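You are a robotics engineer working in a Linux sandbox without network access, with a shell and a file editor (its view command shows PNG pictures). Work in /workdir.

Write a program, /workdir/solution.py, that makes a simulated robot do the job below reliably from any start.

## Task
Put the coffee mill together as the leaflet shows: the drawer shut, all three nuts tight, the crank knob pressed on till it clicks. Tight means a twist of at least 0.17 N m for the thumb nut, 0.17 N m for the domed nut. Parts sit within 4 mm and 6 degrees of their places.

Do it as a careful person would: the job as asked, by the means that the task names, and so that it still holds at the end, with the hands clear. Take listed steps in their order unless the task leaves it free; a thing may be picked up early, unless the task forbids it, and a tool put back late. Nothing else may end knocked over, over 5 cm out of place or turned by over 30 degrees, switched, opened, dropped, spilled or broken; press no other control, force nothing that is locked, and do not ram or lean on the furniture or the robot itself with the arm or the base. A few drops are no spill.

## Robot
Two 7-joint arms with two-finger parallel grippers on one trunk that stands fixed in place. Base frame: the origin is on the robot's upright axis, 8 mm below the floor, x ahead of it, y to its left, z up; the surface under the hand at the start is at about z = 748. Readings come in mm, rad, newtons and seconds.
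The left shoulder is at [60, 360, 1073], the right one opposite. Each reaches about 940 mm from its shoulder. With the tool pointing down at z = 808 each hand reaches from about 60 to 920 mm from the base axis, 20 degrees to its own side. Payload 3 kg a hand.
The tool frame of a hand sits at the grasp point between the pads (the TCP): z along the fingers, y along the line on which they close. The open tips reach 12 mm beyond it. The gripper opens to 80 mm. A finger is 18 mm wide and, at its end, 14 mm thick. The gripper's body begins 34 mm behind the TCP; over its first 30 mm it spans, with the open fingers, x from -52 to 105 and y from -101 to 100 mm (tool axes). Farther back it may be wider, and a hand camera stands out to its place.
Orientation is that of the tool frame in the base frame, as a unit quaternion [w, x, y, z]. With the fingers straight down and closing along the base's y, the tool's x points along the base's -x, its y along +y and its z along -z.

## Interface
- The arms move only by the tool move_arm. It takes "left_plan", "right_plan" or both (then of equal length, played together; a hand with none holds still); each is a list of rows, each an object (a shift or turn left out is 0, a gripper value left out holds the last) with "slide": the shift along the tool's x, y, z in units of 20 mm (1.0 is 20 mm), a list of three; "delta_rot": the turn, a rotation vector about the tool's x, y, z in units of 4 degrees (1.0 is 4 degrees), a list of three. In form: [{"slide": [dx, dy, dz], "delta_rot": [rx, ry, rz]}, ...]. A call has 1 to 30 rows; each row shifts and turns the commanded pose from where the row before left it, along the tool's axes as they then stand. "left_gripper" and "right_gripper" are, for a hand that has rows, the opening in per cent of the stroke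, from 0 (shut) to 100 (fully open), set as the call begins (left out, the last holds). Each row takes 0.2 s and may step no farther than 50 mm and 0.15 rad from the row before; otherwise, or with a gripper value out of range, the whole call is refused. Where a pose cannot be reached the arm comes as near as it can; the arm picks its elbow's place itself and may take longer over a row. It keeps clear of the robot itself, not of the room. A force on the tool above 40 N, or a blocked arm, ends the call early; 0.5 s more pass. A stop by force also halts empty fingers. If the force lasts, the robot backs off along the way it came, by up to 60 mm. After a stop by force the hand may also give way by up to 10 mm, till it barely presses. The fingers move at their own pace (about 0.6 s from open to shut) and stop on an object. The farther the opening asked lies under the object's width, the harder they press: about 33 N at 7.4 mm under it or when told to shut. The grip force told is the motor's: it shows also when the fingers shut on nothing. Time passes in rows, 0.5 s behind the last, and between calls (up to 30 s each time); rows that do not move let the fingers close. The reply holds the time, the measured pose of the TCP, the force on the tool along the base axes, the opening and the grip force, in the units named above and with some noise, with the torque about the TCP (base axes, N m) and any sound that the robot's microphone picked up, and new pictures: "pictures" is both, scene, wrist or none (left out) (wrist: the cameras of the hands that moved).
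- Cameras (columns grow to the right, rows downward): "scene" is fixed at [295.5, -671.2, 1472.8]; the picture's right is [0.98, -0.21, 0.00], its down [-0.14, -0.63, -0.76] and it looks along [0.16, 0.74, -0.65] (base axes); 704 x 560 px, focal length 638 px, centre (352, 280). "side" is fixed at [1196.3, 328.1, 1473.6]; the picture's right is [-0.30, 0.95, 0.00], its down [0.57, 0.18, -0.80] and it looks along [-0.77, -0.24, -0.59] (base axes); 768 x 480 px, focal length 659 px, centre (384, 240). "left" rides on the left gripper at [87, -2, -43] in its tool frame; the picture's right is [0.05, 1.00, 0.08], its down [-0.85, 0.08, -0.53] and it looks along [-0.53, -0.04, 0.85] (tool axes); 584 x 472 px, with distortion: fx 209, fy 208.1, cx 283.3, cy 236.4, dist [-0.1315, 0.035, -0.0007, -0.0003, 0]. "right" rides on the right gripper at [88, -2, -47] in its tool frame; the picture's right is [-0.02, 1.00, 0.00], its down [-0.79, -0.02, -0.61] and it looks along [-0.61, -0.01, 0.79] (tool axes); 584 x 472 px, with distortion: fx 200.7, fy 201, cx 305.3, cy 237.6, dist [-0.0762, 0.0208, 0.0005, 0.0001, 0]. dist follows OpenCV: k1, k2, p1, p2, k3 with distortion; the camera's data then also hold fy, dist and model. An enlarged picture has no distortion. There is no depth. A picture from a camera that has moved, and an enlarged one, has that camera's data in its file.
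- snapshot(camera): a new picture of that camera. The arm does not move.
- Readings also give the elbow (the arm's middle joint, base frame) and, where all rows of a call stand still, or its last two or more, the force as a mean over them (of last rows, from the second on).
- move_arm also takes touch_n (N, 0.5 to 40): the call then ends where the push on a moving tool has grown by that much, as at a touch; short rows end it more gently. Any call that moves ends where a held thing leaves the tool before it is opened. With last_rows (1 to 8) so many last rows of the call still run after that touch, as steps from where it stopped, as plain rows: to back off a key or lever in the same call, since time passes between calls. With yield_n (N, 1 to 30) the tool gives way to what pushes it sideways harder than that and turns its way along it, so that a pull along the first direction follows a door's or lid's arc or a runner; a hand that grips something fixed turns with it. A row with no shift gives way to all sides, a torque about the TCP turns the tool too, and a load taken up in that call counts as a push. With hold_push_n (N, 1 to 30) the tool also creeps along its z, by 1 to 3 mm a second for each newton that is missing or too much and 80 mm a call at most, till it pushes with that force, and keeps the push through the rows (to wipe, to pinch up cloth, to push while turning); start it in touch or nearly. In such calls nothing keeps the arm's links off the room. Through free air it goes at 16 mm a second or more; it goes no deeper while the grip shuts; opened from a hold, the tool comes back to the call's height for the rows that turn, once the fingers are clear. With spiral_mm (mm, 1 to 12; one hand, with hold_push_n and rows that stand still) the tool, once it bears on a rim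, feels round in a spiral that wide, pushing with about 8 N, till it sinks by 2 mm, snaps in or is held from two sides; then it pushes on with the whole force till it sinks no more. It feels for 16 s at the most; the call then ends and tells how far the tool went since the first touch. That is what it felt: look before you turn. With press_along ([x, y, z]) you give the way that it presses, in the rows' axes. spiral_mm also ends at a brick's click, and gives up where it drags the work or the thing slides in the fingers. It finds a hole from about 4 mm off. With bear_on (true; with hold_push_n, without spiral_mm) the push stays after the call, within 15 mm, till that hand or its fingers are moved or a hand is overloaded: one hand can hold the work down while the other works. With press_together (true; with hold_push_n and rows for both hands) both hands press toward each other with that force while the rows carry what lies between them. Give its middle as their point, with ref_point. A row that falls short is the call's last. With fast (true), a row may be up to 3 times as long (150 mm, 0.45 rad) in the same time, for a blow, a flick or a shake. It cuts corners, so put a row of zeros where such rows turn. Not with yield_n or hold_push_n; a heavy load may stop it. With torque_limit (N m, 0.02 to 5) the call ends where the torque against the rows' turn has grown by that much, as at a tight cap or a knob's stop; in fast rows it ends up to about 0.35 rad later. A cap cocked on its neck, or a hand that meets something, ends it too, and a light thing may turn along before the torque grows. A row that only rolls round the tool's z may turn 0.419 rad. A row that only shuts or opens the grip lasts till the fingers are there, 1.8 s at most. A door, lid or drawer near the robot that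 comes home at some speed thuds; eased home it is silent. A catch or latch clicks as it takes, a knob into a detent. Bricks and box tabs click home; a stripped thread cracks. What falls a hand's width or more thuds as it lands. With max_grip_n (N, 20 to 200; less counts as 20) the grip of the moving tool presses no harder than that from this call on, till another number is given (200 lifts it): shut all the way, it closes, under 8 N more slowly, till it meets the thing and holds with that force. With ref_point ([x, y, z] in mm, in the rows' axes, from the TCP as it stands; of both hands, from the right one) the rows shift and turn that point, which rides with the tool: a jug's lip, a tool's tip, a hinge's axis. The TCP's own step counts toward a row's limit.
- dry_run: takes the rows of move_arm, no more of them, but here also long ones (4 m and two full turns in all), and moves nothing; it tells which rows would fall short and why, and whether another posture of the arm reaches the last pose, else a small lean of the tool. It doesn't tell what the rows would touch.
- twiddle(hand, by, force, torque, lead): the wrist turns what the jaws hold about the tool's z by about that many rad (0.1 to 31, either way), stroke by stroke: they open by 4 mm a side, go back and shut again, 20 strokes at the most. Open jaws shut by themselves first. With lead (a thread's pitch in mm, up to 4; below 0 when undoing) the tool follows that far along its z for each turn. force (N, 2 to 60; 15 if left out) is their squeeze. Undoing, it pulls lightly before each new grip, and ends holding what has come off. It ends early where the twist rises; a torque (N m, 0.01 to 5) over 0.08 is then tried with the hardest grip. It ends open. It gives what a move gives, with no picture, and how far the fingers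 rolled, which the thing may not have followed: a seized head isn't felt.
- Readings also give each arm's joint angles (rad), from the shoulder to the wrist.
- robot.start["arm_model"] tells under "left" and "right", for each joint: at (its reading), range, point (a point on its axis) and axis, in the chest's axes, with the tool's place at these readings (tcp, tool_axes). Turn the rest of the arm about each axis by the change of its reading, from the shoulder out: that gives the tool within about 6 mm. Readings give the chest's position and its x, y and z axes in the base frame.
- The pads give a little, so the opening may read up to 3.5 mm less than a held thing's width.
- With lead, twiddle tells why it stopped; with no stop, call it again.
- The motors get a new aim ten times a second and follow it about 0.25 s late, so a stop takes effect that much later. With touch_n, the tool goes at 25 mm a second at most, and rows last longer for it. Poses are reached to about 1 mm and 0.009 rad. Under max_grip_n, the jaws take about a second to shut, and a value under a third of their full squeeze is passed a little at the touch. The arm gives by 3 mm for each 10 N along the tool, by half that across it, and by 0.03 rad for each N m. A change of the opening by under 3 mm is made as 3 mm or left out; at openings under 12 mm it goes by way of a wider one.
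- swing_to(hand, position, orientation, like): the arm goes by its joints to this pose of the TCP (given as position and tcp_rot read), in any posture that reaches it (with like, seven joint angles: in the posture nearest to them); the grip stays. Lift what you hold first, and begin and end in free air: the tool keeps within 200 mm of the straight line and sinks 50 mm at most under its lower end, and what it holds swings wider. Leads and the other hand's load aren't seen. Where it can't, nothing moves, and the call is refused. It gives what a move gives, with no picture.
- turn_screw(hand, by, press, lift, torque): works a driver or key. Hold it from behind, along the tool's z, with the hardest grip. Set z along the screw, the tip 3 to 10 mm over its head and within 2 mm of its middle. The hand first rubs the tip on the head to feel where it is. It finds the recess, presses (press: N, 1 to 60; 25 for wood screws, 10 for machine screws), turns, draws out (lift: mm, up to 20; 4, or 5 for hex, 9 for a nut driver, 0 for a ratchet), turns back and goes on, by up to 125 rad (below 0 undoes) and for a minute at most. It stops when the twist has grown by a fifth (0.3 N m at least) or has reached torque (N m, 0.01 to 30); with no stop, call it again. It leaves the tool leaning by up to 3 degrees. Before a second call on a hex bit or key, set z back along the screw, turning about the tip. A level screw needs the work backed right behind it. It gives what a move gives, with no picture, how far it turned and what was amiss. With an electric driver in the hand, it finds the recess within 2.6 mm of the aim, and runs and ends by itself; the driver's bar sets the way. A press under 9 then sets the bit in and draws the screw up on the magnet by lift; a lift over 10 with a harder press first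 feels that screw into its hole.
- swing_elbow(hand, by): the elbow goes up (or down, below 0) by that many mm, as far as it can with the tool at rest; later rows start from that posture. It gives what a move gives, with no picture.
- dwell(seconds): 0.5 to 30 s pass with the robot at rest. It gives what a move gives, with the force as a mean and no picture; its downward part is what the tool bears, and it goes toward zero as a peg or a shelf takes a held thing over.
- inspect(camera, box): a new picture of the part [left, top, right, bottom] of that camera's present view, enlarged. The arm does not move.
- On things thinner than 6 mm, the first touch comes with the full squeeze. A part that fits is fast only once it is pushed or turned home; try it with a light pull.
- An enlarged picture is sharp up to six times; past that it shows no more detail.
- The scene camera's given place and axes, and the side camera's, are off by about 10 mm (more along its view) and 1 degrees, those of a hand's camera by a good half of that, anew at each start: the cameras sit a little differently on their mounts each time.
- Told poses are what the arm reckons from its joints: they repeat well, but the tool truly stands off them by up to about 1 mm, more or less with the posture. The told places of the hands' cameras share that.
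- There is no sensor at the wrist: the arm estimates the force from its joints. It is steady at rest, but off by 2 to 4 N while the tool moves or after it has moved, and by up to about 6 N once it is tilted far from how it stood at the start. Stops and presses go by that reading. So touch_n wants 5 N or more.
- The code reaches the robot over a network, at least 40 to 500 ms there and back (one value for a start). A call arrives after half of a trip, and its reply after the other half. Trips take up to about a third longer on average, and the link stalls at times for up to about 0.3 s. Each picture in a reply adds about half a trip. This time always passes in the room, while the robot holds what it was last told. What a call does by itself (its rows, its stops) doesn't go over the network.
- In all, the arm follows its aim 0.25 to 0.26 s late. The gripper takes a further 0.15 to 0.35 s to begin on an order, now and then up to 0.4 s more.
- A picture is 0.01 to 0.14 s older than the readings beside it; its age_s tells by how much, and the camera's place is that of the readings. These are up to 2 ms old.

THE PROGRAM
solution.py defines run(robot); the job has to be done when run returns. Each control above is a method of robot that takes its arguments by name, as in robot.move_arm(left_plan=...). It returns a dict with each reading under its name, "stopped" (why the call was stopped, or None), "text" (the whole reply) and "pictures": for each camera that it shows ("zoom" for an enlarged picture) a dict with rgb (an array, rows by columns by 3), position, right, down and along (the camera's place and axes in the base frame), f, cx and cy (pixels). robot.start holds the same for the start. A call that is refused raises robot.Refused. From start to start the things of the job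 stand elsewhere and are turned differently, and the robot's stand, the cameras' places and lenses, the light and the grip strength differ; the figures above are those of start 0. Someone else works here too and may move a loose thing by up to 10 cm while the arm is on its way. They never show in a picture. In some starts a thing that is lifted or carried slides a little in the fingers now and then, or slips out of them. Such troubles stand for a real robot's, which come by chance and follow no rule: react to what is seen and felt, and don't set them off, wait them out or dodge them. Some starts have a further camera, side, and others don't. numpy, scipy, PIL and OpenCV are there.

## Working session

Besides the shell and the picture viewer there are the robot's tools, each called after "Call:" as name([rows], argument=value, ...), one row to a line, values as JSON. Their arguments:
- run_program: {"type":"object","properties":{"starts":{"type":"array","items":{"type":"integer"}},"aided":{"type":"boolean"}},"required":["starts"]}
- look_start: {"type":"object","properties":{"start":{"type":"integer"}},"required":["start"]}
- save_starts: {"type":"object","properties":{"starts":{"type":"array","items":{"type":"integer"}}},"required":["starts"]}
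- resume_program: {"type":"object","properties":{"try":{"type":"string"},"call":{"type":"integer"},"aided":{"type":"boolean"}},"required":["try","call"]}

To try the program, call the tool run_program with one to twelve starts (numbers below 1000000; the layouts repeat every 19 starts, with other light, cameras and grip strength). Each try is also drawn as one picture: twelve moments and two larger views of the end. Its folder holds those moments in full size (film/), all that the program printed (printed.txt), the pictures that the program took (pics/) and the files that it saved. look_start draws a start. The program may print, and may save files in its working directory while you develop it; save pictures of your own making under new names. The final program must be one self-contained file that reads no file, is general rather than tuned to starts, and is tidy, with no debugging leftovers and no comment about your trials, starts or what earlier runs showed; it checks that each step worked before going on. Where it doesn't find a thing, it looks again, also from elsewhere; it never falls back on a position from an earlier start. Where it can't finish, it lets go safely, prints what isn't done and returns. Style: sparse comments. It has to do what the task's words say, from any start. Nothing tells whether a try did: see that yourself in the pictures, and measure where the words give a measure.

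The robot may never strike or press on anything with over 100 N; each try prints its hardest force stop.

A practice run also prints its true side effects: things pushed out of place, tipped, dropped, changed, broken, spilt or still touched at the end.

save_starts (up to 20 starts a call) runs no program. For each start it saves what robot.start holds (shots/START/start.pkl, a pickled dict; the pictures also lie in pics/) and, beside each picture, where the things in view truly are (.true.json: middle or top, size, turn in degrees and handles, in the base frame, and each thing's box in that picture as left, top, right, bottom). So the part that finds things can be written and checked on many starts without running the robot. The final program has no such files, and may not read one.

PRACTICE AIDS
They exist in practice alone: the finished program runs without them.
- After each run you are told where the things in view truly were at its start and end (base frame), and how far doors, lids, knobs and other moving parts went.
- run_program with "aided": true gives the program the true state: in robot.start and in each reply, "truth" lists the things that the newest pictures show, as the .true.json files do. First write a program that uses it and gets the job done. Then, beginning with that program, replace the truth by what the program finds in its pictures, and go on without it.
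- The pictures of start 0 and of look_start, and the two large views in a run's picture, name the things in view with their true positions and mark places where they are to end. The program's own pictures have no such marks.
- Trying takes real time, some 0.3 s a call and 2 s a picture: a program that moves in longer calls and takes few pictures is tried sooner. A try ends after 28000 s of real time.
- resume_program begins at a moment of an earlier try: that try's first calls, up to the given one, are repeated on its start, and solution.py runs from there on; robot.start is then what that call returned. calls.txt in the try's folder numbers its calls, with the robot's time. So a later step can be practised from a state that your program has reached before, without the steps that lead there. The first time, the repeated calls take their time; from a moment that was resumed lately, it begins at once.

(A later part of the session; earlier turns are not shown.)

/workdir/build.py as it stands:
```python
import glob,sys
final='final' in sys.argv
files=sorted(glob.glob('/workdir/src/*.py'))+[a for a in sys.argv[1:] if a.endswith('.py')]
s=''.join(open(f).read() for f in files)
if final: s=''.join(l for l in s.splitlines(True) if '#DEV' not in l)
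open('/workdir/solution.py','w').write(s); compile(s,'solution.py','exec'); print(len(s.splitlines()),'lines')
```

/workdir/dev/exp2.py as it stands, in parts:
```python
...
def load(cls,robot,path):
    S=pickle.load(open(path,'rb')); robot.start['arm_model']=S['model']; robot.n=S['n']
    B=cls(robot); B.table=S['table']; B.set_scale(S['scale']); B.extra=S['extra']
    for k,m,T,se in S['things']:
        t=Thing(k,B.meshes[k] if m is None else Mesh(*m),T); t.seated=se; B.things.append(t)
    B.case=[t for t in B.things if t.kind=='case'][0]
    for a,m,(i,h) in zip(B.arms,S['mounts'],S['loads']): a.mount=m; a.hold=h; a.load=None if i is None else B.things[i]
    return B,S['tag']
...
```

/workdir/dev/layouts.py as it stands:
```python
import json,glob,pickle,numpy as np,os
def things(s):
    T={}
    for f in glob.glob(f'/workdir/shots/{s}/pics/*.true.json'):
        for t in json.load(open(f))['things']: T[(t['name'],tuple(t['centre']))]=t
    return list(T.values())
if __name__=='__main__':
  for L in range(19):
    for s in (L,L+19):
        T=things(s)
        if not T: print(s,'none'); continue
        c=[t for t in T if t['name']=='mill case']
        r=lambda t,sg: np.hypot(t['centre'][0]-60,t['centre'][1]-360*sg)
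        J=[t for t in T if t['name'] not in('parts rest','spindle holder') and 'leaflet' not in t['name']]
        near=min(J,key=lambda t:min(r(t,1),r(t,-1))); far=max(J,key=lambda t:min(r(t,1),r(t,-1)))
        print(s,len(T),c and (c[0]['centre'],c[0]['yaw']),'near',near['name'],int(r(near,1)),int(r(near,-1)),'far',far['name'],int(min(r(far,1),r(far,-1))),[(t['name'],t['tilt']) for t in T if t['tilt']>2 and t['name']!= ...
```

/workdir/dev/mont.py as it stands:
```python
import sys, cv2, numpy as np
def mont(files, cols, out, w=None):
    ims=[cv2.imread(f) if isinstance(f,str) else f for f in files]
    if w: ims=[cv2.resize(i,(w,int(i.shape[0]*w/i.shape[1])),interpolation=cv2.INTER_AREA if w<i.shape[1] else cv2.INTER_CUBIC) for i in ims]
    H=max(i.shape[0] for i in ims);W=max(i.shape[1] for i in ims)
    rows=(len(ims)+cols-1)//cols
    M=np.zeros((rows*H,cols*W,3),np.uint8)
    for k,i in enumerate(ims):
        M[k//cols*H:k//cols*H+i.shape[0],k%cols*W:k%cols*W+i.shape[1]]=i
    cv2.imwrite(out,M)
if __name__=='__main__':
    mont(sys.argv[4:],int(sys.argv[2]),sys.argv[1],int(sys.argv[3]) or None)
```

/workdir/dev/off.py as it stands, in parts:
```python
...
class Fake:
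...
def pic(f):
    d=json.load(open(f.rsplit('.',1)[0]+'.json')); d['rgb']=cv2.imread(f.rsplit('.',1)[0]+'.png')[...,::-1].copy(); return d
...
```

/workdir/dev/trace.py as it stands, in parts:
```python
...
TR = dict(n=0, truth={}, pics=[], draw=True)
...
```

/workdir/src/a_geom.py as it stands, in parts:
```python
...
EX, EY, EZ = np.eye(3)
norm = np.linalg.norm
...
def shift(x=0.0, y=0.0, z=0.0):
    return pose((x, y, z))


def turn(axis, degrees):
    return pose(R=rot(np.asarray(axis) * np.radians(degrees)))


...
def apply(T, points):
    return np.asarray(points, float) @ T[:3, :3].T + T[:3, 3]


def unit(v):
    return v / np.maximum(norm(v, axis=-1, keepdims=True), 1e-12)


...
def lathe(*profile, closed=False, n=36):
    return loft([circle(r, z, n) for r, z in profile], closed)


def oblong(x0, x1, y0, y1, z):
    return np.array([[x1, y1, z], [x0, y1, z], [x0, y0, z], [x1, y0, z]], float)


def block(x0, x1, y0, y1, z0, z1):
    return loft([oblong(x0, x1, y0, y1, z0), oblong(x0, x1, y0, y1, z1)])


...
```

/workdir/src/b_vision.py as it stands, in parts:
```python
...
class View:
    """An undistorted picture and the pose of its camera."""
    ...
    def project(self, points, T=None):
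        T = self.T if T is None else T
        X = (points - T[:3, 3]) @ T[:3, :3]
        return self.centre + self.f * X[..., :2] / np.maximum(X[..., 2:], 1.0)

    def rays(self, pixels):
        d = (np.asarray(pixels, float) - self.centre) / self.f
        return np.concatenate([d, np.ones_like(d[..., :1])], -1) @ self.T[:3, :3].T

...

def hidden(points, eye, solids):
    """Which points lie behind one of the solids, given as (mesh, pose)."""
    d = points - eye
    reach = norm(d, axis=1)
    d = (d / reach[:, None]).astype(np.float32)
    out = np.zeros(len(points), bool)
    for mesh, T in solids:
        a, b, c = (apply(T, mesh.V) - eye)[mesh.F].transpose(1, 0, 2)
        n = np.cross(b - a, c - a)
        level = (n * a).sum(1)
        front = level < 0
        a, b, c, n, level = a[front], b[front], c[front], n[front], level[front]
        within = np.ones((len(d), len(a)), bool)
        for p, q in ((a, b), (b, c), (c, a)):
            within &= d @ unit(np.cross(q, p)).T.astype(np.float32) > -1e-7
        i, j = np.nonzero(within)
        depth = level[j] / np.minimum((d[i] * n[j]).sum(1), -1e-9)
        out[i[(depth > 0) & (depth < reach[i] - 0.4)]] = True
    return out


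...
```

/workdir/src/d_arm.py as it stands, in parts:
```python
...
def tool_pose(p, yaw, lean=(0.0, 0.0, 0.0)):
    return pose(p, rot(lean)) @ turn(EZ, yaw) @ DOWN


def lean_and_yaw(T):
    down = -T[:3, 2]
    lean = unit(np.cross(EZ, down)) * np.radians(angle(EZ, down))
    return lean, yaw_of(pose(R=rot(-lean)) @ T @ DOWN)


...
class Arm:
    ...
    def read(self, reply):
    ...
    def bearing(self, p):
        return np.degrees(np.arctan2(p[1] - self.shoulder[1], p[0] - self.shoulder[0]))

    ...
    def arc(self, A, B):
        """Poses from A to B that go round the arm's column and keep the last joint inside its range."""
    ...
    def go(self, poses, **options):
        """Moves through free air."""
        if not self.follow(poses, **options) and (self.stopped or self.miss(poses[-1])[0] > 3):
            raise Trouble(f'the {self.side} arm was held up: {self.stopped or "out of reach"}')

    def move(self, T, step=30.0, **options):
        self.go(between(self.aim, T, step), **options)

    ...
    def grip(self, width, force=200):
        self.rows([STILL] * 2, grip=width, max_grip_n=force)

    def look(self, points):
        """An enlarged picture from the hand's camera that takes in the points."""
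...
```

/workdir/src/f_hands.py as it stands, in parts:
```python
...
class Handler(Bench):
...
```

```bash
cd /workdir; cut -c1-150 runs/020_start0/printed.txt | grep -v "stroke\|  mill"
```

```text
   > 578.5 left 4.11 times; it has an f, cx and cy of its own
   > 578.5 right 4.11 times; it has an f, cx and cy of its own
take thumb nut left [666.05  73.34 747.9 ] yaw -164.8 tilt 0.0 0.64 [ 0.31  0.79  0.14  1.69 -0.15  0.67 -2.35]
  width 22.3 22.0 33.3
  inhand [-0.19  0.02  0.17] yaw -0.1 tilt 0.1 0.68 22.3 [ 0.1  -0.16 14.93] [0.44 0.13]
  inhand [ 0.2  -0.13  0.19] yaw 0.2 tilt 0.1 0.67 22.3 [-0.11 -0.29 14.74] [0.47 0.08]
  down to -0.49 [-0.04 -0.54] [-1.8 -0.6  5.3]
mate thumb nut 6.512810747409543 [-1.8 -0.6  5.3]
   > 665.9 left stopped in row 11 (left hand): the torque grew by the amount asked; the commanded pose is now the measured one
   > 714.4 left stopped in row 9 (left hand): the torque grew by the amount asked; the commanded pose is now the measured one
   > 718.5 left stopped in row 5 (left hand): the torque grew by the amount asked; the commanded pose is now the measured one
True
 seated [-0.56 -0.47 -0.76] yaw -0.3 tilt 0.5 0.68
   T thumb nut [517.0, 188.0, 905.0] 106.0 0 [899.0, 911.0]
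   T thumb nut [524.0, 70.0, 905.0] 109.0 0 [899.0, 912.0]
== saved 392 6
take lid left [ 341.37 -130.03  747.42] yaw -104.3 tilt 0.0 0.68 [ 0.74  0.6   0.26  2.06 -0.3   0.53  0.97]
  width 11.9 12.0 33.0
  inhand [0.22 0.29 0.31] yaw 0.1 tilt 0.5 0.73 11.9 [30.07 -0.27 24.53] [-0.71 -0.18]
  inhand [-0.14 -0.44 -0.34] yaw 0.1 tilt 1.2 0.75 11.9 [30.51 -0.13 24.87] [ 0.47 -0.21]
  down to -0.12 [ 0.05 -0.63] [ 0.1 -3.7  0.6]
mate lid -0.11902468578840518 [ 0.1 -3.7  0.6]
== saved 413 6
 seated [0.54 0.27 0.16] yaw 0.2 tilt 0.9 0.74
   T half lid [552.0, 130.0, 897.0] -87.0 0 [885.0, 909.0]
   T half lid [730.0, -178.0, 760.0] -74.0 0 [748.0, 772.0]
   T burr spindle [521.0, 129.0, 872.0] 4.0 0 [802.0, 942.0]
   T spindle holder [489.0, 286.0, 759.0] -61.0 0 [748.0, 771.0]
== saved 418 7
take lid right [ 699.09 -185.99  747.83] yaw -73.9 tilt 0.0 0.71 [-0.6   1.45  1.29  1.5  -1.43  1.3   0.58]
  width 11.9 12.0 32.9
  inhand [-0.12  0.01 -0.18] yaw 0.3 tilt 0.0 0.75 11.9 [30.76 -0.05 24.39] [0.07 0.2 ]
  inhand [-0.15  0.31  0.19] yaw -0.2 tilt 0.6 0.76 11.9 [30.45  0.1  24.2 ] [0.71 0.17]
  down to 5.89 [-0.22  0.06] [ 0.3  1.4 -1.5]
    peck -0.0 [0.45 0.  ] [-0.12 -0.03] [-1.2 -0.7  4.8]
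    peck 1.47 [0.45 0.  ] [ 0.69 -0.43] [-1.3  0.3  2.8]
  down to 0.19 [ 0.69 -0.29] [-0.4  1.9  5.1]
mate lid 0.1874548037991608 [-0.4  1.9  5.1]
== saved 449 7
 seated [ 0.63 -0.52  0.71] yaw 0.3 tilt 0.4 0.74
   T half lid [552.0, 131.0, 897.0] -87.0 0 [885.0, 909.0]
   T half lid [490.0, 128.0, 897.0] 94.0 0 [885.0, 909.0]
   T burr spindle [521.0, 129.0, 872.0] 4.0 0 [802.0, 942.0]
   T spindle holder [489.0, 286.0, 759.0] -61.0 0 [748.0, 771.0]
== saved 454 8
take sleeve left [336.48 -10.89 747.67] yaw -44.7 tilt 0.0 0.6 [ 0.67  0.4   0.2   2.48 -0.29  0.28  0.36]
  width 16.2 16.0 33.2
  inhand [ 1.26  0.02 -0.39] yaw -0.2 tilt 0.2 0.48 16.2 [-1.1  -0.3  15.72] [-0.11  0.14]
  host [-0.    0.   53.87] yaw 2.6 tilt 0.1 [ -0.12  -0.01 193.87] 0.69
  inhand [0.59 0.48 0.03] yaw -0.1 tilt 0.0 0.54 16.2 [-1.7   0.18 15.69] [-0.12  0.1 ]
  down to 13.5 [-0.63  0.3 ] [ 0.5 -1.9  0.4]
    peck 0.09 [0.15 0.  ] [-0.49  0.35] [ 4.2 -2.7  5.2]
    peck 0.09 [0.15 0.  ] [-0.58  0.17] [ 5.  -3.1  5.1]
    peck 0.09 [0.3 0. ] [-0.31  0.48] [ 2.2 -2.6  6.5]
    peck 0.09 [0.3 0. ] [-0.44  0.21] [ 1.6 -2.9  5.9]
    peck 0.09 [ 0.3  -0.15] [-0.49 -0.1 ] [ 0.8 -1.1  6.5]
    peck 0.09 [0.3 0. ] [-0.08  0.26] [ 1.2 -1.8  5.9]
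    peck 0.09 [ 0.45 -0.15] [0.05 0.08] [ 2.  -1.   5.2]
    peck 0.09 [ 0.6  -0.15] [0.32 0.16] [ 1.1 -1.2  5.5]
    peck 0.19 [ 0.45 -0.45] [ 0.72 -0.37] [-0.4 -0.2  4.5]
    peck 0.1 [ 0.  -0.6] [ 0.17 -0.42] [-1.3  0.6  5.3]
    peck 3.0 [0.9 0.3] [1.45 0.06] [-0.9 -0.8 -1.8]
  down to -0.6 [1.26 0.25] [ 0.  -2.5 -0.2]
mate sleeve -0.5998387735840818 [ 0.  -2.5 -0.2]
== saved 490 8
 seated [-0.24 -0.21 -0.65] yaw -0.1 tilt 0.7 0.69
   T spacer sleeve [520.0, 129.0, 905.0] 178.0 0 [899.0, 912.0]
   T burr spindle [521.0, 129.0, 872.0] 16.0 0 [802.0, 942.0]
   T spindle holder [489.0, 286.0, 759.0] -61.0 0 [748.0, 771.0]
== saved 495 9
   > 908.5 left the left forearm leant on something, up to 28 N
take setting ring left [646.62 134.34 748.22] yaw -179.7 tilt 0.0 0.58 [ 0.15  0.7   0.22  1.87 -0.26  0.58 -2.6 ]
   > 910.1 left the left forearm leant on something, up to 44 N | hardest press of base, trunk or arm so far: 43 N | stopped in row 2 (left hand): the
Traceback (most recent call last):
  File "solution.py", line 1064, in run
    exec(open('/workdir/dev/steps.py').read(),{**globals(),'robot':Counted(robot)})
    ~~~~^^^^^^^^^^^^^^^^^^^^^^^^^^^^^^^^^^^^^^^^^^^^^^^^^^^^^^^^^^^^^^^^^^^^^^^^^^^
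  File "<string>", line 4, in <module>
  File "<string>", line 11, in mate
  File "solution.py", line 942, in fetch
    self.take(thing, way[0])
    ~~~~~~~~~^^^^^^^^^^^^^^^
  File "solution.py", line 846, in take
    arm.home_in(drawn_back(thing.T @ G, over), 0.5)
    ~~~~~~~~~~~^^^^^^^^^^^^^^^^^^^^^^^^^^^^^^^^^^^^
  File "solution.py", line 647, in home_in
    self.move(T)
    ~~~~~~~~~^^^
  File "solution.py", line 635, in move
    self.go(between(self.aim, T, step), **options)
    ~~~~~~~^^^^^^^^^^^^^^^^^^^^^^^^^^^^^^^^^^^^^^^
  File "solution.py", line 632, in go
    raise Trouble(f'the {self.side} arm was held up: {self.stopped or "out of reach"}')
<run_path>.Trouble: the left arm was held up: stopped in row 2 (left hand): the arm was blocked (forearm on something outside); the commanded pose is 
```

```bash
cd /workdir && R=runs/020_start0; ls $R/film $R/fit | tr '\n' ' '; grep stroke $R/printed.txt | cut -c1-100; python3 -c "
import cv2
im=cv2.imread('$R/film.png'); print(im.shape); cv2.imwrite('v/a.png',im[im.shape[0]*55//100:])"
```

```text
runs/020_start0/film: 00_278s.png 01_309s.png 02_344s.png 03_384s.png 04_426s.png 05_476s.png 06_529s.png 07_592s.png 08_666s.png 09_747s.png 10_831s.png 11_910s.png  runs/020_start0/fit: 001.jpg 002.jpg 003.jpg 004.jpg 005.jpg 006.jpg 007.jpg 008.jpg 009.jpg 010.jpg 011.jpg 012.jpg 013.jpg 014.jpg 015.jpg 016.jpg 017.jpg 018.jpg 019.jpg 020.jpg 021.jpg 022.jpg 023.jpg 024.jpg 025.jpg 026.jpg 027.jpg 028.jpg 029.jpg 030.jpg 031.jpg 032.jpg 033.jpg 034.jpg 035.jpg 036.jpg 037.jpg 038.jpg 039.jpg 040.jpg 041.jpg 042.jpg 043.jpg 044.jpg 045.jpg    stroke 114 5.1 22.6 [-3.8 -0.5  1. ] [ 0.03 -0.03  0.31]
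   stroke 270 4.2 21.8 [ 0.6 -2.3 -4. ] [ 0.12 -0.06  0.2 ]
   stroke 270 3.2 22.6 [0.3 2.2 0.3] [-0.01  0.    0.26]
   stroke 270 2.3 21.8 [ 2.9  1.  -1.4] [0.25 0.03 0.28]
   stroke 270 1.4 22.6 [2.9 1.6 0.5] [ 0.13 -0.03  0.06]
   stroke 178 0.7 21.8 [ 0.6 -1.9 -1.4] [0.18 0.04 0.22]
   stroke 92 0.4 21.8 [-3.4  1.3  1.5] [ 0.07 -0.07  0.29]
   stroke 270 -0.5 22.6 [0.9 1.2 0.5] [0.25 0.01 0.18]
   stroke 270 -1.4 21.8 [ 1.7  0.8 -1.6] [-0.12 -0.13  0.14]
   stroke 270 -2.4 22.6 [ 0.4 -2.   0. ] [ 0.25 -0.1   0.18]
   stroke 270 -3.3 21.8 [ 3.4  0.4 -0.1] [0.   0.12 0.3 ]
   stroke 124 -3.8 22.6 [-0.6 -2.1 -1.1] [ 0.08 -0.03  0.14]
   stroke 27 -3.8 22.3 [-0.3 -2.4 -0.7] [ 0.16 -0.02  0.39]
(1000, 1280, 3)
```

View /workdir/v/a.png

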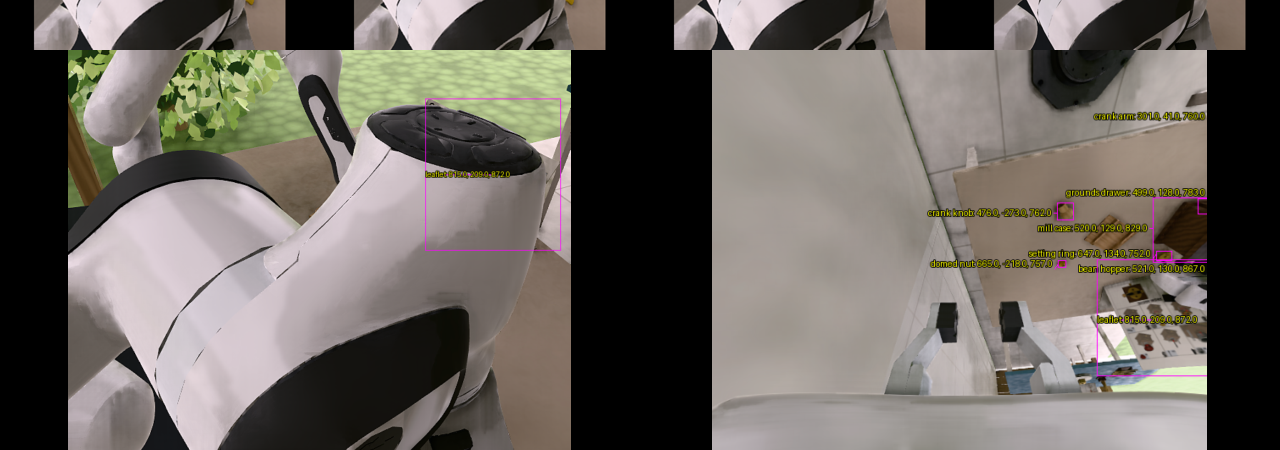

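```bash
cd /workdir && python3 dev/mont.py v/a.png 5 320 $(for i in $(seq 0 18); do echo shots/$i/pics/*scene.png; done); cat > dev/t.py <<'EOF'
exec(open('/workdir/dev/off.py').read())
from layouts import things
for s in range(19):
    S=Fake(s).start; T=things(s) or things(s+19) or things(s+38); P=np.array([t['centre'] for t in T] or [[0,0,0]])
    print(s,np.array(S['left_position']).round(),np.array(S['right_position']).round(),P.min(0)[:2],P.max(0)[:2],[(t['centre'][:2],t['yaw']) for t in T if 'case' in t['name']],len(T))
EOF
python3 dev/t.py
```

```text
0 [ 440.  298. 1127.] [ 571. -142. 1096.] [ 301. -273.] [730. 494.] [([518.0, 129.0], -87.0)] 16
1 [ 452.  304. 1129.] [ 531. -165. 1059.] [ 426. -261.] [789. 478.] [([610.0, 125.0], -95.0)] 16
2 [ 418.  527. 1070.] [ 485.    7. 1116.] [ 303. -191.] [619. 633.] [([587.0, 279.0], 17.0)] 16
3 [ 381.  424. 1115.] [ 651.  -17. 1012.] [ 272. -156.] [733. 669.] [([460.0, 325.0], -102.0)] 16
4 [ 491.  420. 1076.] [ 547. -114. 1137.] [ 321. -195.] [749. 615.] [([639.0, 319.0], 3.0)] 16
5 [ 490.  256. 1061.] [ 651. -221. 1046.] [ 390. -374.] [766. 503.] [([557.0, 62.0], 22.0)] 16
6 [ 464.  301. 1018.] [ 593. -140. 1064.] [ 402. -322.] [844. 489.] [([712.0, 102.0], 135.0)] 16
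7 [ 500.  213. 1082.] [ 537. -264. 1084.] [ 341. -354.] [731. 384.] [([615.0, 67.0], 161.0)] 16
8 [ 652.  200. 1050.] [ 463. -293. 1092.] [ 388. -394.] [892. 284.] [([712.0, 65.0], 97.0)] 16
9 [ 584.  142. 1059.] [ 521. -330. 1064.] [0 0] [0 0] [] 0
10 [ 454.  341. 1024.] [ 588.  -43. 1059.] [ 419. -140.] [802. 601.] [([610.0, 307.0], -96.0)] 16
11 [ 492.  243. 1088.] [ 529. -228. 1025.] [ 451. -341.] [803. 444.] [([608.0, 129.0], -65.0)] 16
12 [ 579.  392. 1050.] [ 494. -156. 1069.] [ 317. -182.] [724. 532.] [([550.0, 185.0], -87.0)] 16
13 [ 553.  424. 1022.] [ 576.  -64. 1116.] [ 365. -191.] [804. 628.] [([672.0, 345.0], -177.0)] 15
14 [ 490.  219. 1070.] [ 471. -217. 1026.] [ 380. -336.] [877. 363.] [([628.0, 105.0], 39.0)] 16
15 [ 412.  316. 1034.] [ 407.  -55. 1099.] [ 348. -189.] [736. 472.] [([535.0, 180.0], -66.0)] 16
16 [ 550.  388. 1101.] [ 557. -120. 1021.] [ 405. -210.] [788. 497.] [([620.0, 184.0], -76.0)] 16
17 [ 618.  269. 1044.] [ 496. -273. 1088.] [ 316. -330.] [768. 473.] [([483.0, 63.0], -108.0)] 16
18 [ 618.  204. 1066.] [ 558. -209. 1030.] [ 332. -422.] [787. 347.] [([558.0, -43.0], -99.0)] 16
```

View /workdir/v/a.png

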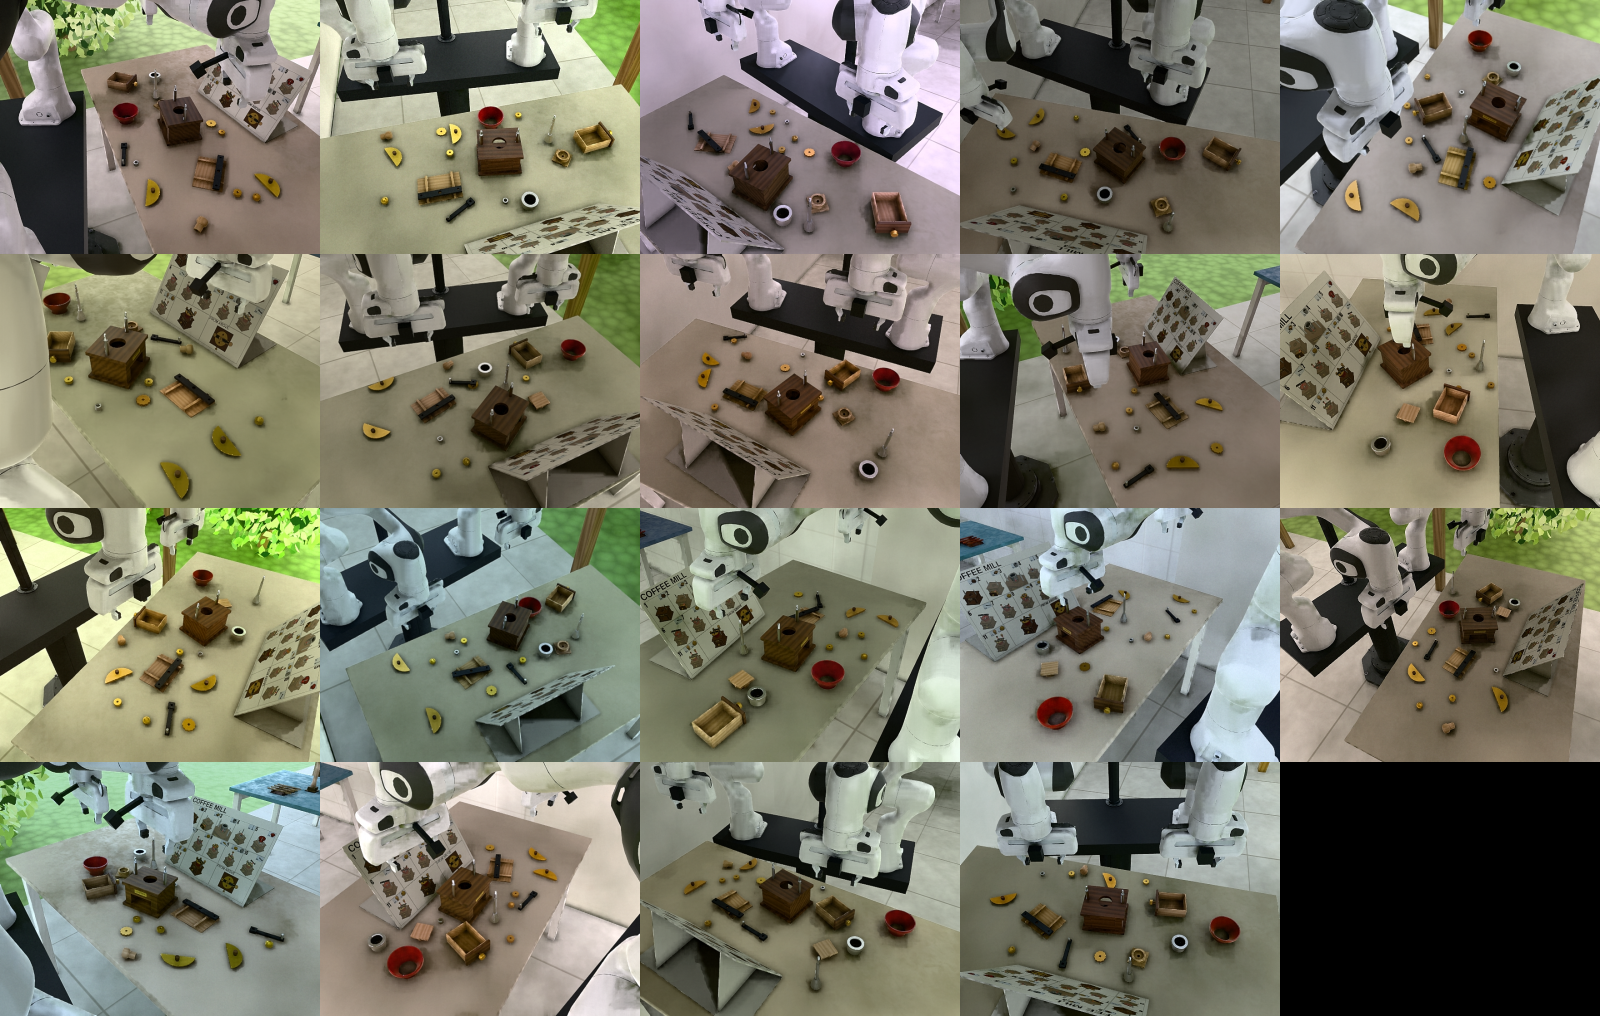

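```bash
cd /workdir && df -h /workdir | tail -1 && cat > dev/steps.py <<'EOF'
B=Handler(robot); L,R=B.arms; LOG=[]
def shot(A,P,tag):
    A.look(P); LOG.append((tag,A.side,A.T,A.width))
def fly(A,T,**o): A.aim=A.T; A.go(A.arc(A.T,T),**o); print(A.side,A.q)
def scan(A):
    C=A.T@A.camera; F=shift(*C[:2,3],742)@turn(EZ,lean_and_yaw(A.T)[1]); H=C[2,3]-742
    for u0,u1 in ((-.22,.26),(.2,.76),(.7,1.42)):
        for v0,v1 in ((-.56,.03),(-.03,.56)): shot(A,apply(F,oblong(u0*H,u1*H,v0*H,v1*H,0)),'scan')
for A in (L,R): A.move(shift(z=max(1100-A.T[2,3],1))@A.T,rest=0)
fly(R,tool_pose((407,-230,1150),0)); scan(R)
for y in (125,480): fly(L,tool_pose((407,y,1150),0)); scan(L)
c=np.array(TR['truth']['mill case'][0]['centre'][:2]) if 'mill case' in TR['truth'] else np.array([640,0.])
order=sorted(B.arms,key=lambda A:norm(A.shoulder[:2]-c))
for A in order:
    O=L if A is R else R
    b=A.bearing(c); p=A.shoulder[:2]+unit(c-A.shoulder[:2])*min(680,norm(c-A.shoulder[:2]))
    for ob in range(0,70,10):
        P=O.shoulder+[320*np.cos(np.radians(ob)),320*np.sin(np.radians(ob))*O.sign,70]
        if norm(P[:2]-p)>400: break
    if norm(O.T[:2,3]-p)<400: fly(O,tool_pose(P,0))
    for dy,h in ((-75,285),(0,285),(75,285),(0,410)):
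        fly(A,tool_pose((*p,742+h),b+dy)); shot(A,apply(shift(*c,742),lathe((105,0),(100,95),(65,165)).V),'case')
    for sg in (1,-1): shot(A,apply(A.T,block(-12,12,37*sg,53*sg,-8,15).V),'pad')
    if A is order[0]: scan(A)
    A.grip(24); shot(A,apply(A.T,block(-12,12,-25,25,-8,15).V),'pad2')
pickle.dump((LOG,TR['truth'],{k:v for k,v in robot.start.items()}),open('survey.pkl','wb'))
EOF
python3 build.py dev/trace.py dev/exp2.py
```

```text
/dev/vda        252G  2.0G   80G   3% /
1064 lines
```

Call:
run_program(starts=[0,1,2,3], aided=true)

```text
start 0: the program ran to its end; ended at 61 s after 55 calls; force stops 0; side effects: none; picture: runs/021_start0/film.png
truly, at the start (base frame, mm): mill case middle [518.0, 129.0, 829.0], turned -87.0 degrees; grounds drawer middle [349.0, 480.0, 771.0], turned 56.0 degrees; burr ring middle [494.0, 494.0, 764.0], turned -21.0 degrees; burr spindle middle [474.0, 357.0, 818.0], turned 75.0 degrees; bean hopper middle [331.0, 234.0, 771.0], turned -78.0 degrees; bridge bar middle [586.0, -109.0, 765.0], turned -116.0 degrees; half lid middle [371.0, -138.0, 760.0], turned -104.0 degrees; half lid middle [730.0, -178.0, 760.0], turned -74.0 degrees; spacer sleeve middle [336.0, -11.0, 754.0], turned 142.0 degrees; setting ring middle [647.0, 134.0, 752.0], turned -1.0 degrees; crank arm middle [301.0, 41.0, 760.0], turned -98.0 degrees; thumb nut middle [667.0, 73.0, 754.0], turned 68.0 degrees; thumb nut middle [616.0, -193.0, 754.0], turned 39.0 degrees; domed nut middle [665.0, -218.0, 757.0], turned 74.0 degrees; crank knob middle [476.0, -273.0, 762.0], turned -137.0 degrees; parts rest middle [563.0, -98.0, 754.0], turned -116.0 degrees
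truly, at the end (base frame, mm): mill case middle [518.0, 129.0, 829.0], turned -87.0 degrees; grounds drawer middle [349.0, 480.0, 771.0], turned 56.0 degrees; burr ring middle [494.0, 494.0, 764.0], turned -21.0 degrees; burr spindle middle [474.0, 357.0, 818.0], turned 75.0 degrees; bean hopper middle [331.0, 234.0, 771.0], turned -78.0 degrees; bridge bar middle [586.0, -109.0, 765.0], turned -116.0 degrees; half lid middle [371.0, -138.0, 760.0], turned -104.0 degrees; half lid middle [730.0, -178.0, 760.0], turned -74.0 degrees; spacer sleeve middle [336.0, -11.0, 754.0], turned 142.0 degrees; setting ring middle [647.0, 134.0, 752.0], turned -1.0 degrees; crank arm middle [301.0, 41.0, 760.0], turned -98.0 degrees; thumb nut middle [667.0, 73.0, 754.0], turned 68.0 degrees; thumb nut middle [616.0, -193.0, 754.0], turned 39.0 degrees; domed nut middle [665.0, -218.0, 757.0], turned 74.0 degrees; crank knob middle [476.0, -273.0, 762.0], turned -137.0 degrees; spindle holder middle [489.0, 286.0, 759.0], turned -61.0 degrees
right [ 0.31 -0.6   0.04  2.44  0.02  1.3   0.34]
left [ 0.2  -0.47  0.33  2.32  0.15  1.28  0.46]
left [-0.09 -0.62 -0.2   2.44 -0.12  1.31 -0.22]
right [ 0.19 -0.78 -0.15  2.57 -0.11  1.35  0.11]
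left [ 0.47 -0.05  0.    2.25 -0.    0.94 -1.31]
left [ 0.43 -0.05  0.04  2.25  0.    0.94 -0.  ]
left [ 0.38 -0.05  0.08  2.25  0.    0.94  1.31]
left [ 0.43 -0.15  0.03  2.03  0.    1.26 -0.  ]
left [-0.01 -0.84 -0.4   2.56 -0.29  1.39 -0.23]
right [ 0.58  0.42  0.28  1.62 -0.13  1.12  1.39]
right [ 0.43  0.45  0.46  1.61 -0.21  1.13  0.13]
right [ 0.28  0.48  0.65  1.62 -0.32  1.14 -1.12]
right [ 0.44  0.4   0.48  1.37 -0.18  1.42  0.1 ]

start 1: the program ran to its end; ended at 45 s after 54 calls; force stops 0; side effects: none; picture: runs/021_start1/film.png
truly, at the start (base frame, mm): mill case middle [610.0, 125.0, 822.0], turned -95.0 degrees; grounds drawer middle [584.0, 478.0, 766.0], turned -170.0 degrees; burr ring middle [789.0, 188.0, 759.0], turned -124.0 degrees; burr spindle middle [560.0, 317.0, 811.0], turned 86.0 degrees; bean hopper middle [445.0, 126.0, 766.0], turned -29.0 degrees; bridge bar middle [718.0, -79.0, 760.0], turned -87.0 degrees; half lid middle [542.0, -227.0, 755.0], turned 30.0 degrees; half lid middle [477.0, -8.0, 755.0], turned 3.0 degrees; spacer sleeve middle [771.0, 118.0, 749.0], turned -163.0 degrees; setting ring middle [461.0, -62.0, 747.0], turned 29.0 degrees; crank arm middle [779.0, -23.0, 755.0], turned -57.0 degrees; thumb nut middle [565.0, -37.0, 749.0], turned 109.0 degrees; thumb nut middle [426.0, 237.0, 749.0], turned 125.0 degrees; domed nut middle [716.0, -251.0, 752.0], turned -141.0 degrees; crank knob middle [457.0, -261.0, 757.0], turned -90.0 degrees; parts rest middle [692.0, -81.0, 750.0], turned -87.0 degrees
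truly, at the end (base frame, mm): mill case middle [610.0, 125.0, 822.0], turned -95.0 degrees; grounds drawer middle [584.0, 478.0, 766.0], turned -170.0 degrees; burr ring middle [789.0, 188.0, 759.0], turned -124.0 degrees; burr spindle middle [560.0, 317.0, 811.0], turned 86.0 degrees; bean hopper middle [445.0, 126.0, 766.0], turned -29.0 degrees; bridge bar middle [718.0, -79.0, 760.0], turned -87.0 degrees; half lid middle [542.0, -227.0, 755.0], turned 30.0 degrees; half lid middle [477.0, -8.0, 755.0], turned 3.0 degrees; spacer sleeve middle [771.0, 118.0, 749.0], turned -163.0 degrees; setting ring middle [461.0, -62.0, 747.0], turned 29.0 degrees; crank arm middle [779.0, -23.0, 755.0], turned -57.0 degrees; thumb nut middle [565.0, -37.0, 749.0], turned 109.0 degrees; thumb nut middle [426.0, 237.0, 749.0], turned 125.0 degrees; domed nut middle [716.0, -251.0, 752.0], turned -141.0 degrees; crank knob middle [457.0, -261.0, 757.0], turned -90.0 degrees
right [ 0.29 -0.6   0.06  2.44  0.03  1.3   0.33]
left [ 0.21 -0.47  0.33  2.32  0.15  1.28  0.46]
left [-0.09 -0.62 -0.2   2.45 -0.12  1.31 -0.22]
left [ 0.39  0.19  0.02  1.94 -0.01  1.01 -1.3 ]
left [ 0.47  0.19 -0.07  1.94  0.02  1.01 -0.01]
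left [ 0.55  0.19 -0.15  1.94  0.04  1.01  1.29]
left [ 0.47  0.11 -0.07  1.72  0.01  1.31 -0.01]
left [ 0.1  -0.82 -0.34  2.56 -0.26  1.38 -0.1 ]
right [ 0.48  0.46  0.29  1.57 -0.14  1.14  1.39]
right [ 0.34  0.48  0.47  1.57 -0.23  1.15  0.14]
right [ 0.19  0.53  0.67  1.56 -0.35  1.17 -1.11]
right [ 0.36  0.44  0.48  1.3  -0.2   1.44  0.11]

start 2: the program ran to its end; ended at 45 s after 54 calls; force stops 0; side effects: none; picture: runs/021_start2/film.png
truly, at the start (base frame, mm): mill case middle [587.0, 279.0, 817.0], turned 17.0 degrees; grounds drawer middle [388.0, 633.0, 757.0], turned 137.0 degrees; burr ring middle [619.0, 422.0, 750.0], turned -173.0 degrees; burr spindle middle [583.0, 497.0, 806.0], turned 70.0 degrees; bean hopper middle [303.0, 387.0, 758.0], turned 23.0 degrees; bridge bar middle [615.0, -17.0, 751.0], turned -90.0 degrees; half lid middle [350.0, -90.0, 746.0], turned 45.0 degrees; half lid middle [422.0, 60.0, 746.0], turned -24.0 degrees; spacer sleeve middle [321.0, 90.0, 740.0], turned 125.0 degrees; setting ring middle [373.0, 276.0, 737.0], turned -105.0 degrees; crank arm middle [606.0, -191.0, 746.0], turned -116.0 degrees; thumb nut middle [439.0, 199.0, 740.0], turned -102.0 degrees; thumb nut middle [324.0, -2.0, 740.0], turned -59.0 degrees; domed nut middle [363.0, 184.0, 743.0], turned 23.0 degrees; crank knob middle [617.0, 154.0, 748.0], turned -8.0 degrees; spindle holder middle [506.0, 453.0, 745.0], turned -30.0 degrees
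truly, at the end (base frame, mm): mill case middle [587.0, 279.0, 817.0], turned 17.0 degrees; grounds drawer middle [388.0, 633.0, 757.0], turned 137.0 degrees; burr ring middle [619.0, 422.0, 750.0], turned -173.0 degrees; burr spindle middle [583.0, 497.0, 806.0], turned 70.0 degrees; bean hopper middle [303.0, 387.0, 758.0], turned 23.0 degrees; bridge bar middle [615.0, -17.0, 751.0], turned -90.0 degrees; half lid middle [350.0, -90.0, 746.0], turned 45.0 degrees; half lid middle [422.0, 60.0, 746.0], turned -24.0 degrees; spacer sleeve middle [321.0, 90.0, 740.0], turned 125.0 degrees; setting ring middle [373.0, 276.0, 737.0], turned -105.0 degrees; crank arm middle [606.0, -191.0, 746.0], turned -116.0 degrees; thumb nut middle [439.0, 199.0, 740.0], turned -102.0 degrees; thumb nut middle [324.0, -2.0, 740.0], turned -59.0 degrees; domed nut middle [363.0, 184.0, 743.0], turned 23.0 degrees; crank knob middle [617.0, 154.0, 748.0], turned -8.0 degrees
right [ 0.46 -0.6  -0.09  2.44 -0.05  1.3   0.41]
left [-0.1  -0.54  0.58  2.31  0.3   1.31  0.33]
left [-0.38 -0.61  0.04  2.45  0.02  1.3  -0.36]
left [-0.01  0.    0.16  2.18  0.    0.95 -1.31]
left [ 0.    0.01  0.15  2.18  0.    0.96 -0.  ]
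left [ 0.01  0.01  0.14  2.18 -0.    0.96  1.31]
left [ 0.04 -0.1   0.11  1.97  0.01  1.26 -0.01]
left [-0.35 -0.8  -0.27  2.56 -0.2   1.37 -0.5 ]
right [ 0.73  0.45  0.18  1.57 -0.09  1.14  1.36]
right [ 0.58  0.47  0.37  1.57 -0.18  1.14  0.11]
right [ 0.42  0.5   0.56  1.56 -0.28  1.16 -1.14]
right [ 0.58  0.42  0.4   1.31 -0.16  1.43  0.08]

start 3: the program ran to its end; ended at 61 s after 54 calls; force stops 0; side effects: none; picture: runs/021_start3/film.png
truly, at the start (base frame, mm): mill case middle [460.0, 325.0, 813.0], turned -102.0 degrees; grounds drawer middle [272.0, 669.0, 756.0], turned 169.0 degrees; burr ring middle [613.0, 344.0, 749.0], turned -152.0 degrees; burr spindle middle [615.0, 576.0, 802.0], turned 170.0 degrees; bean hopper middle [345.0, 489.0, 756.0], turned 49.0 degrees; bridge bar middle [607.0, 143.0, 750.0], turned -83.0 degrees; half lid middle [423.0, -77.0, 745.0], turned 4.0 degrees; half lid middle [552.0, -156.0, 745.0], turned -99.0 degrees; spacer sleeve middle [733.0, 41.0, 739.0], turned -136.0 degrees; setting ring middle [486.0, 189.0, 737.0], turned 119.0 degrees; crank arm middle [327.0, 319.0, 745.0], turned 60.0 degrees; thumb nut middle [639.0, -32.0, 739.0], turned -95.0 degrees; thumb nut middle [678.0, 218.0, 739.0], turned 165.0 degrees; domed nut middle [357.0, 69.0, 742.0], turned 177.0 degrees; crank knob middle [550.0, 0.0, 747.0], turned -4.0 degrees; parts rest middle [581.0, 140.0, 739.0], turned -83.0 degrees
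truly, at the end (base frame, mm): mill case middle [460.0, 325.0, 813.0], turned -102.0 degrees; grounds drawer middle [272.0, 669.0, 756.0], turned 169.0 degrees; burr ring middle [613.0, 344.0, 749.0], turned -152.0 degrees; burr spindle middle [615.0, 576.0, 802.0], turned 170.0 degrees; bean hopper middle [345.0, 489.0, 756.0], turned 49.0 degrees; bridge bar middle [607.0, 143.0, 750.0], turned -83.0 degrees; half lid middle [423.0, -77.0, 745.0], turned 4.0 degrees; half lid middle [552.0, -156.0, 745.0], turned -99.0 degrees; spacer sleeve middle [733.0, 41.0, 739.0], turned -136.0 degrees; setting ring middle [486.0, 189.0, 737.0], turned 119.0 degrees; crank arm middle [327.0, 319.0, 745.0], turned 60.0 degrees; thumb nut middle [639.0, -32.0, 739.0], turned -95.0 degrees; thumb nut middle [678.0, 218.0, 739.0], turned 165.0 degrees; domed nut middle [357.0, 69.0, 742.0], turned 177.0 degrees; crank knob middle [550.0, 0.0, 747.0], turned -4.0 degrees
right [ 0.35 -0.59  0.01  2.44  0.    1.3   0.35]
left [ 0.09 -0.49  0.43  2.31  0.21  1.29  0.41]
left [-0.21 -0.61 -0.1   2.45 -0.06  1.31 -0.28]
left [ 0.21 -0.39 -0.13  2.6  -0.06  0.94 -1.25]
left [ 0.01 -0.39  0.07  2.6   0.03  0.93 -0.02]
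left [-0.2  -0.41  0.28  2.6   0.13  0.94  1.2 ]
left [ 0.04 -0.5   0.04  2.36  0.02  1.28 -0.02]
left [-0.32 -0.85 -0.42  2.55 -0.32  1.41 -0.55]
right [ 0.73  0.46  0.38  1.57 -0.18  1.14  1.42]
right [ 0.58  0.51  0.57  1.55 -0.29  1.17  0.17]
right [ 0.43  0.56  0.77  1.56 -0.41  1.18 -1.07]
right [ 0.61  0.45  0.58  1.31 -0.25  1.44  0.13]
```

```bash
cd /workdir; ls -l --time-style=full-iso runs/02[1-4]*/survey.pkl runs/02[1-4]*/solution.py | cut -c30-
```

```text
685 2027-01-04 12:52:49.540604552 +0000 runs/021_start0/solution.py
468 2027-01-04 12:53:38.288539582 +0000 runs/021_start0/survey.pkl
685 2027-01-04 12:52:51.120907967 +0000 runs/021_start1/solution.py
757 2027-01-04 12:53:32.930844469 +0000 runs/021_start1/survey.pkl
685 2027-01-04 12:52:50.036517531 +0000 runs/021_start2/solution.py
004 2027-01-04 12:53:31.819675691 +0000 runs/021_start2/survey.pkl
685 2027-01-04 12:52:50.881024400 +0000 runs/021_start3/solution.py
397 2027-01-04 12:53:40.390988225 +0000 runs/021_start3/survey.pkl
```

```bash
cd /workdir && python3 - <<'EOF'
p='src/b_vision.py'; s=open(p).read()
s=s.replace('''def hidden(points''','''def mosaic(tiles, yaw, f=640.0):
    """Pictures taken from one place, joined into one that looks straight down."""
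    R = (turn(EZ, yaw) @ turn(EX, 180))[:3, :3]
    corners = np.vstack([t.rays(t.size * np.array([[0, 0], [0, 1], [1, 0], [1, 1]])) @ R for t in tiles])
    corners = f * np.clip(corners[:, :2] / np.maximum(corners[:, 2:], 1e-3), [-1.0, -0.72], [1.45, 0.72])
    lo = np.floor(corners.min(0))
    w, h = (corners.max(0) - lo).astype(int)
    view = View({'rgb': np.zeros((h, w, 3), np.uint8), 'f': f, 'cx': -lo[0], 'cy': -lo[1], 'position': tiles[0].eye,
                 'right': R[:, 0], 'down': R[:, 1], 'along': R[:, 2]}, blockers=tiles[0].blockers)
    total, weight = np.zeros((h, w, 3), np.float32), np.zeros((h, w), np.float32)
    square = np.array([[-100, -100], [100, -100], [100, 100], [-100, 100]])
    for tile in tiles:
        pixels = tile.size / 2 + square
        H = cv2.getPerspectiveTransform(np.float32(pixels), np.float32(view.project(tile.eye + 300 * tile.rays(pixels))))
        inset = np.minimum.outer(*(np.minimum(np.arange(n), np.arange(n)[::-1]) for n in tile.size[::-1]))
        share = cv2.warpPerspective(np.float32(np.maximum(inset - 2, 0)), H, (w, h))
        total += cv2.warpPerspective(cv2.GaussianBlur(tile.rgb, (0, 0), 0.6), H, (w, h)) * share[..., None]
        weight += share
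    view.seen = weight > 0
    total /= np.maximum(weight, 1e-6)[..., None]
    view.rgb[:] = np.where(view.seen[..., None], total, np.median(total[view.seen][::50], axis=0))
    return view


def hidden(points''')
open(p,'w').write(s)
EOF
cat >> dev/off.py <<'EOF'
def survey(s):
    d=sorted(glob.glob(f'/workdir/runs/*_start{s}/survey.pkl'))[-1]; LOG,TRU,start=pickle.load(open(d,'rb'))
    fs=sorted(glob.glob(d.replace('survey.pkl','pics/*zoom.png'))); assert len(fs)==len(LOG)
    class R: pass
    r=R(); r.start=start
    T={(t['name'],tuple(t['centre'])):t for l in TRU.values() for t in l}
    return r,[(*l,pic(f)) for l,f in zip(LOG,fs)],list(T.values())
EOF
cat > dev/t.py <<'EOF'
exec(open('/workdir/dev/off.py').read())
r,L,T=survey(int(sys.argv[1])); S=[l for l in L if l[0]=='scan']; ims=[]
for k in range(0,len(S),6):
    m=mosaic([View(l[4]) for l in S[k:k+6]],lean_and_yaw(S[k][2])[1]); ims.append(m.rgb[...,::-1].copy()); print(m.size)
mont(ims,2,'/workdir/v/a.png',800)
EOF
python3 dev/t.py 3
```

```text
[1101  921]
[1083  921]
[1083  921]
[1082  921]
```

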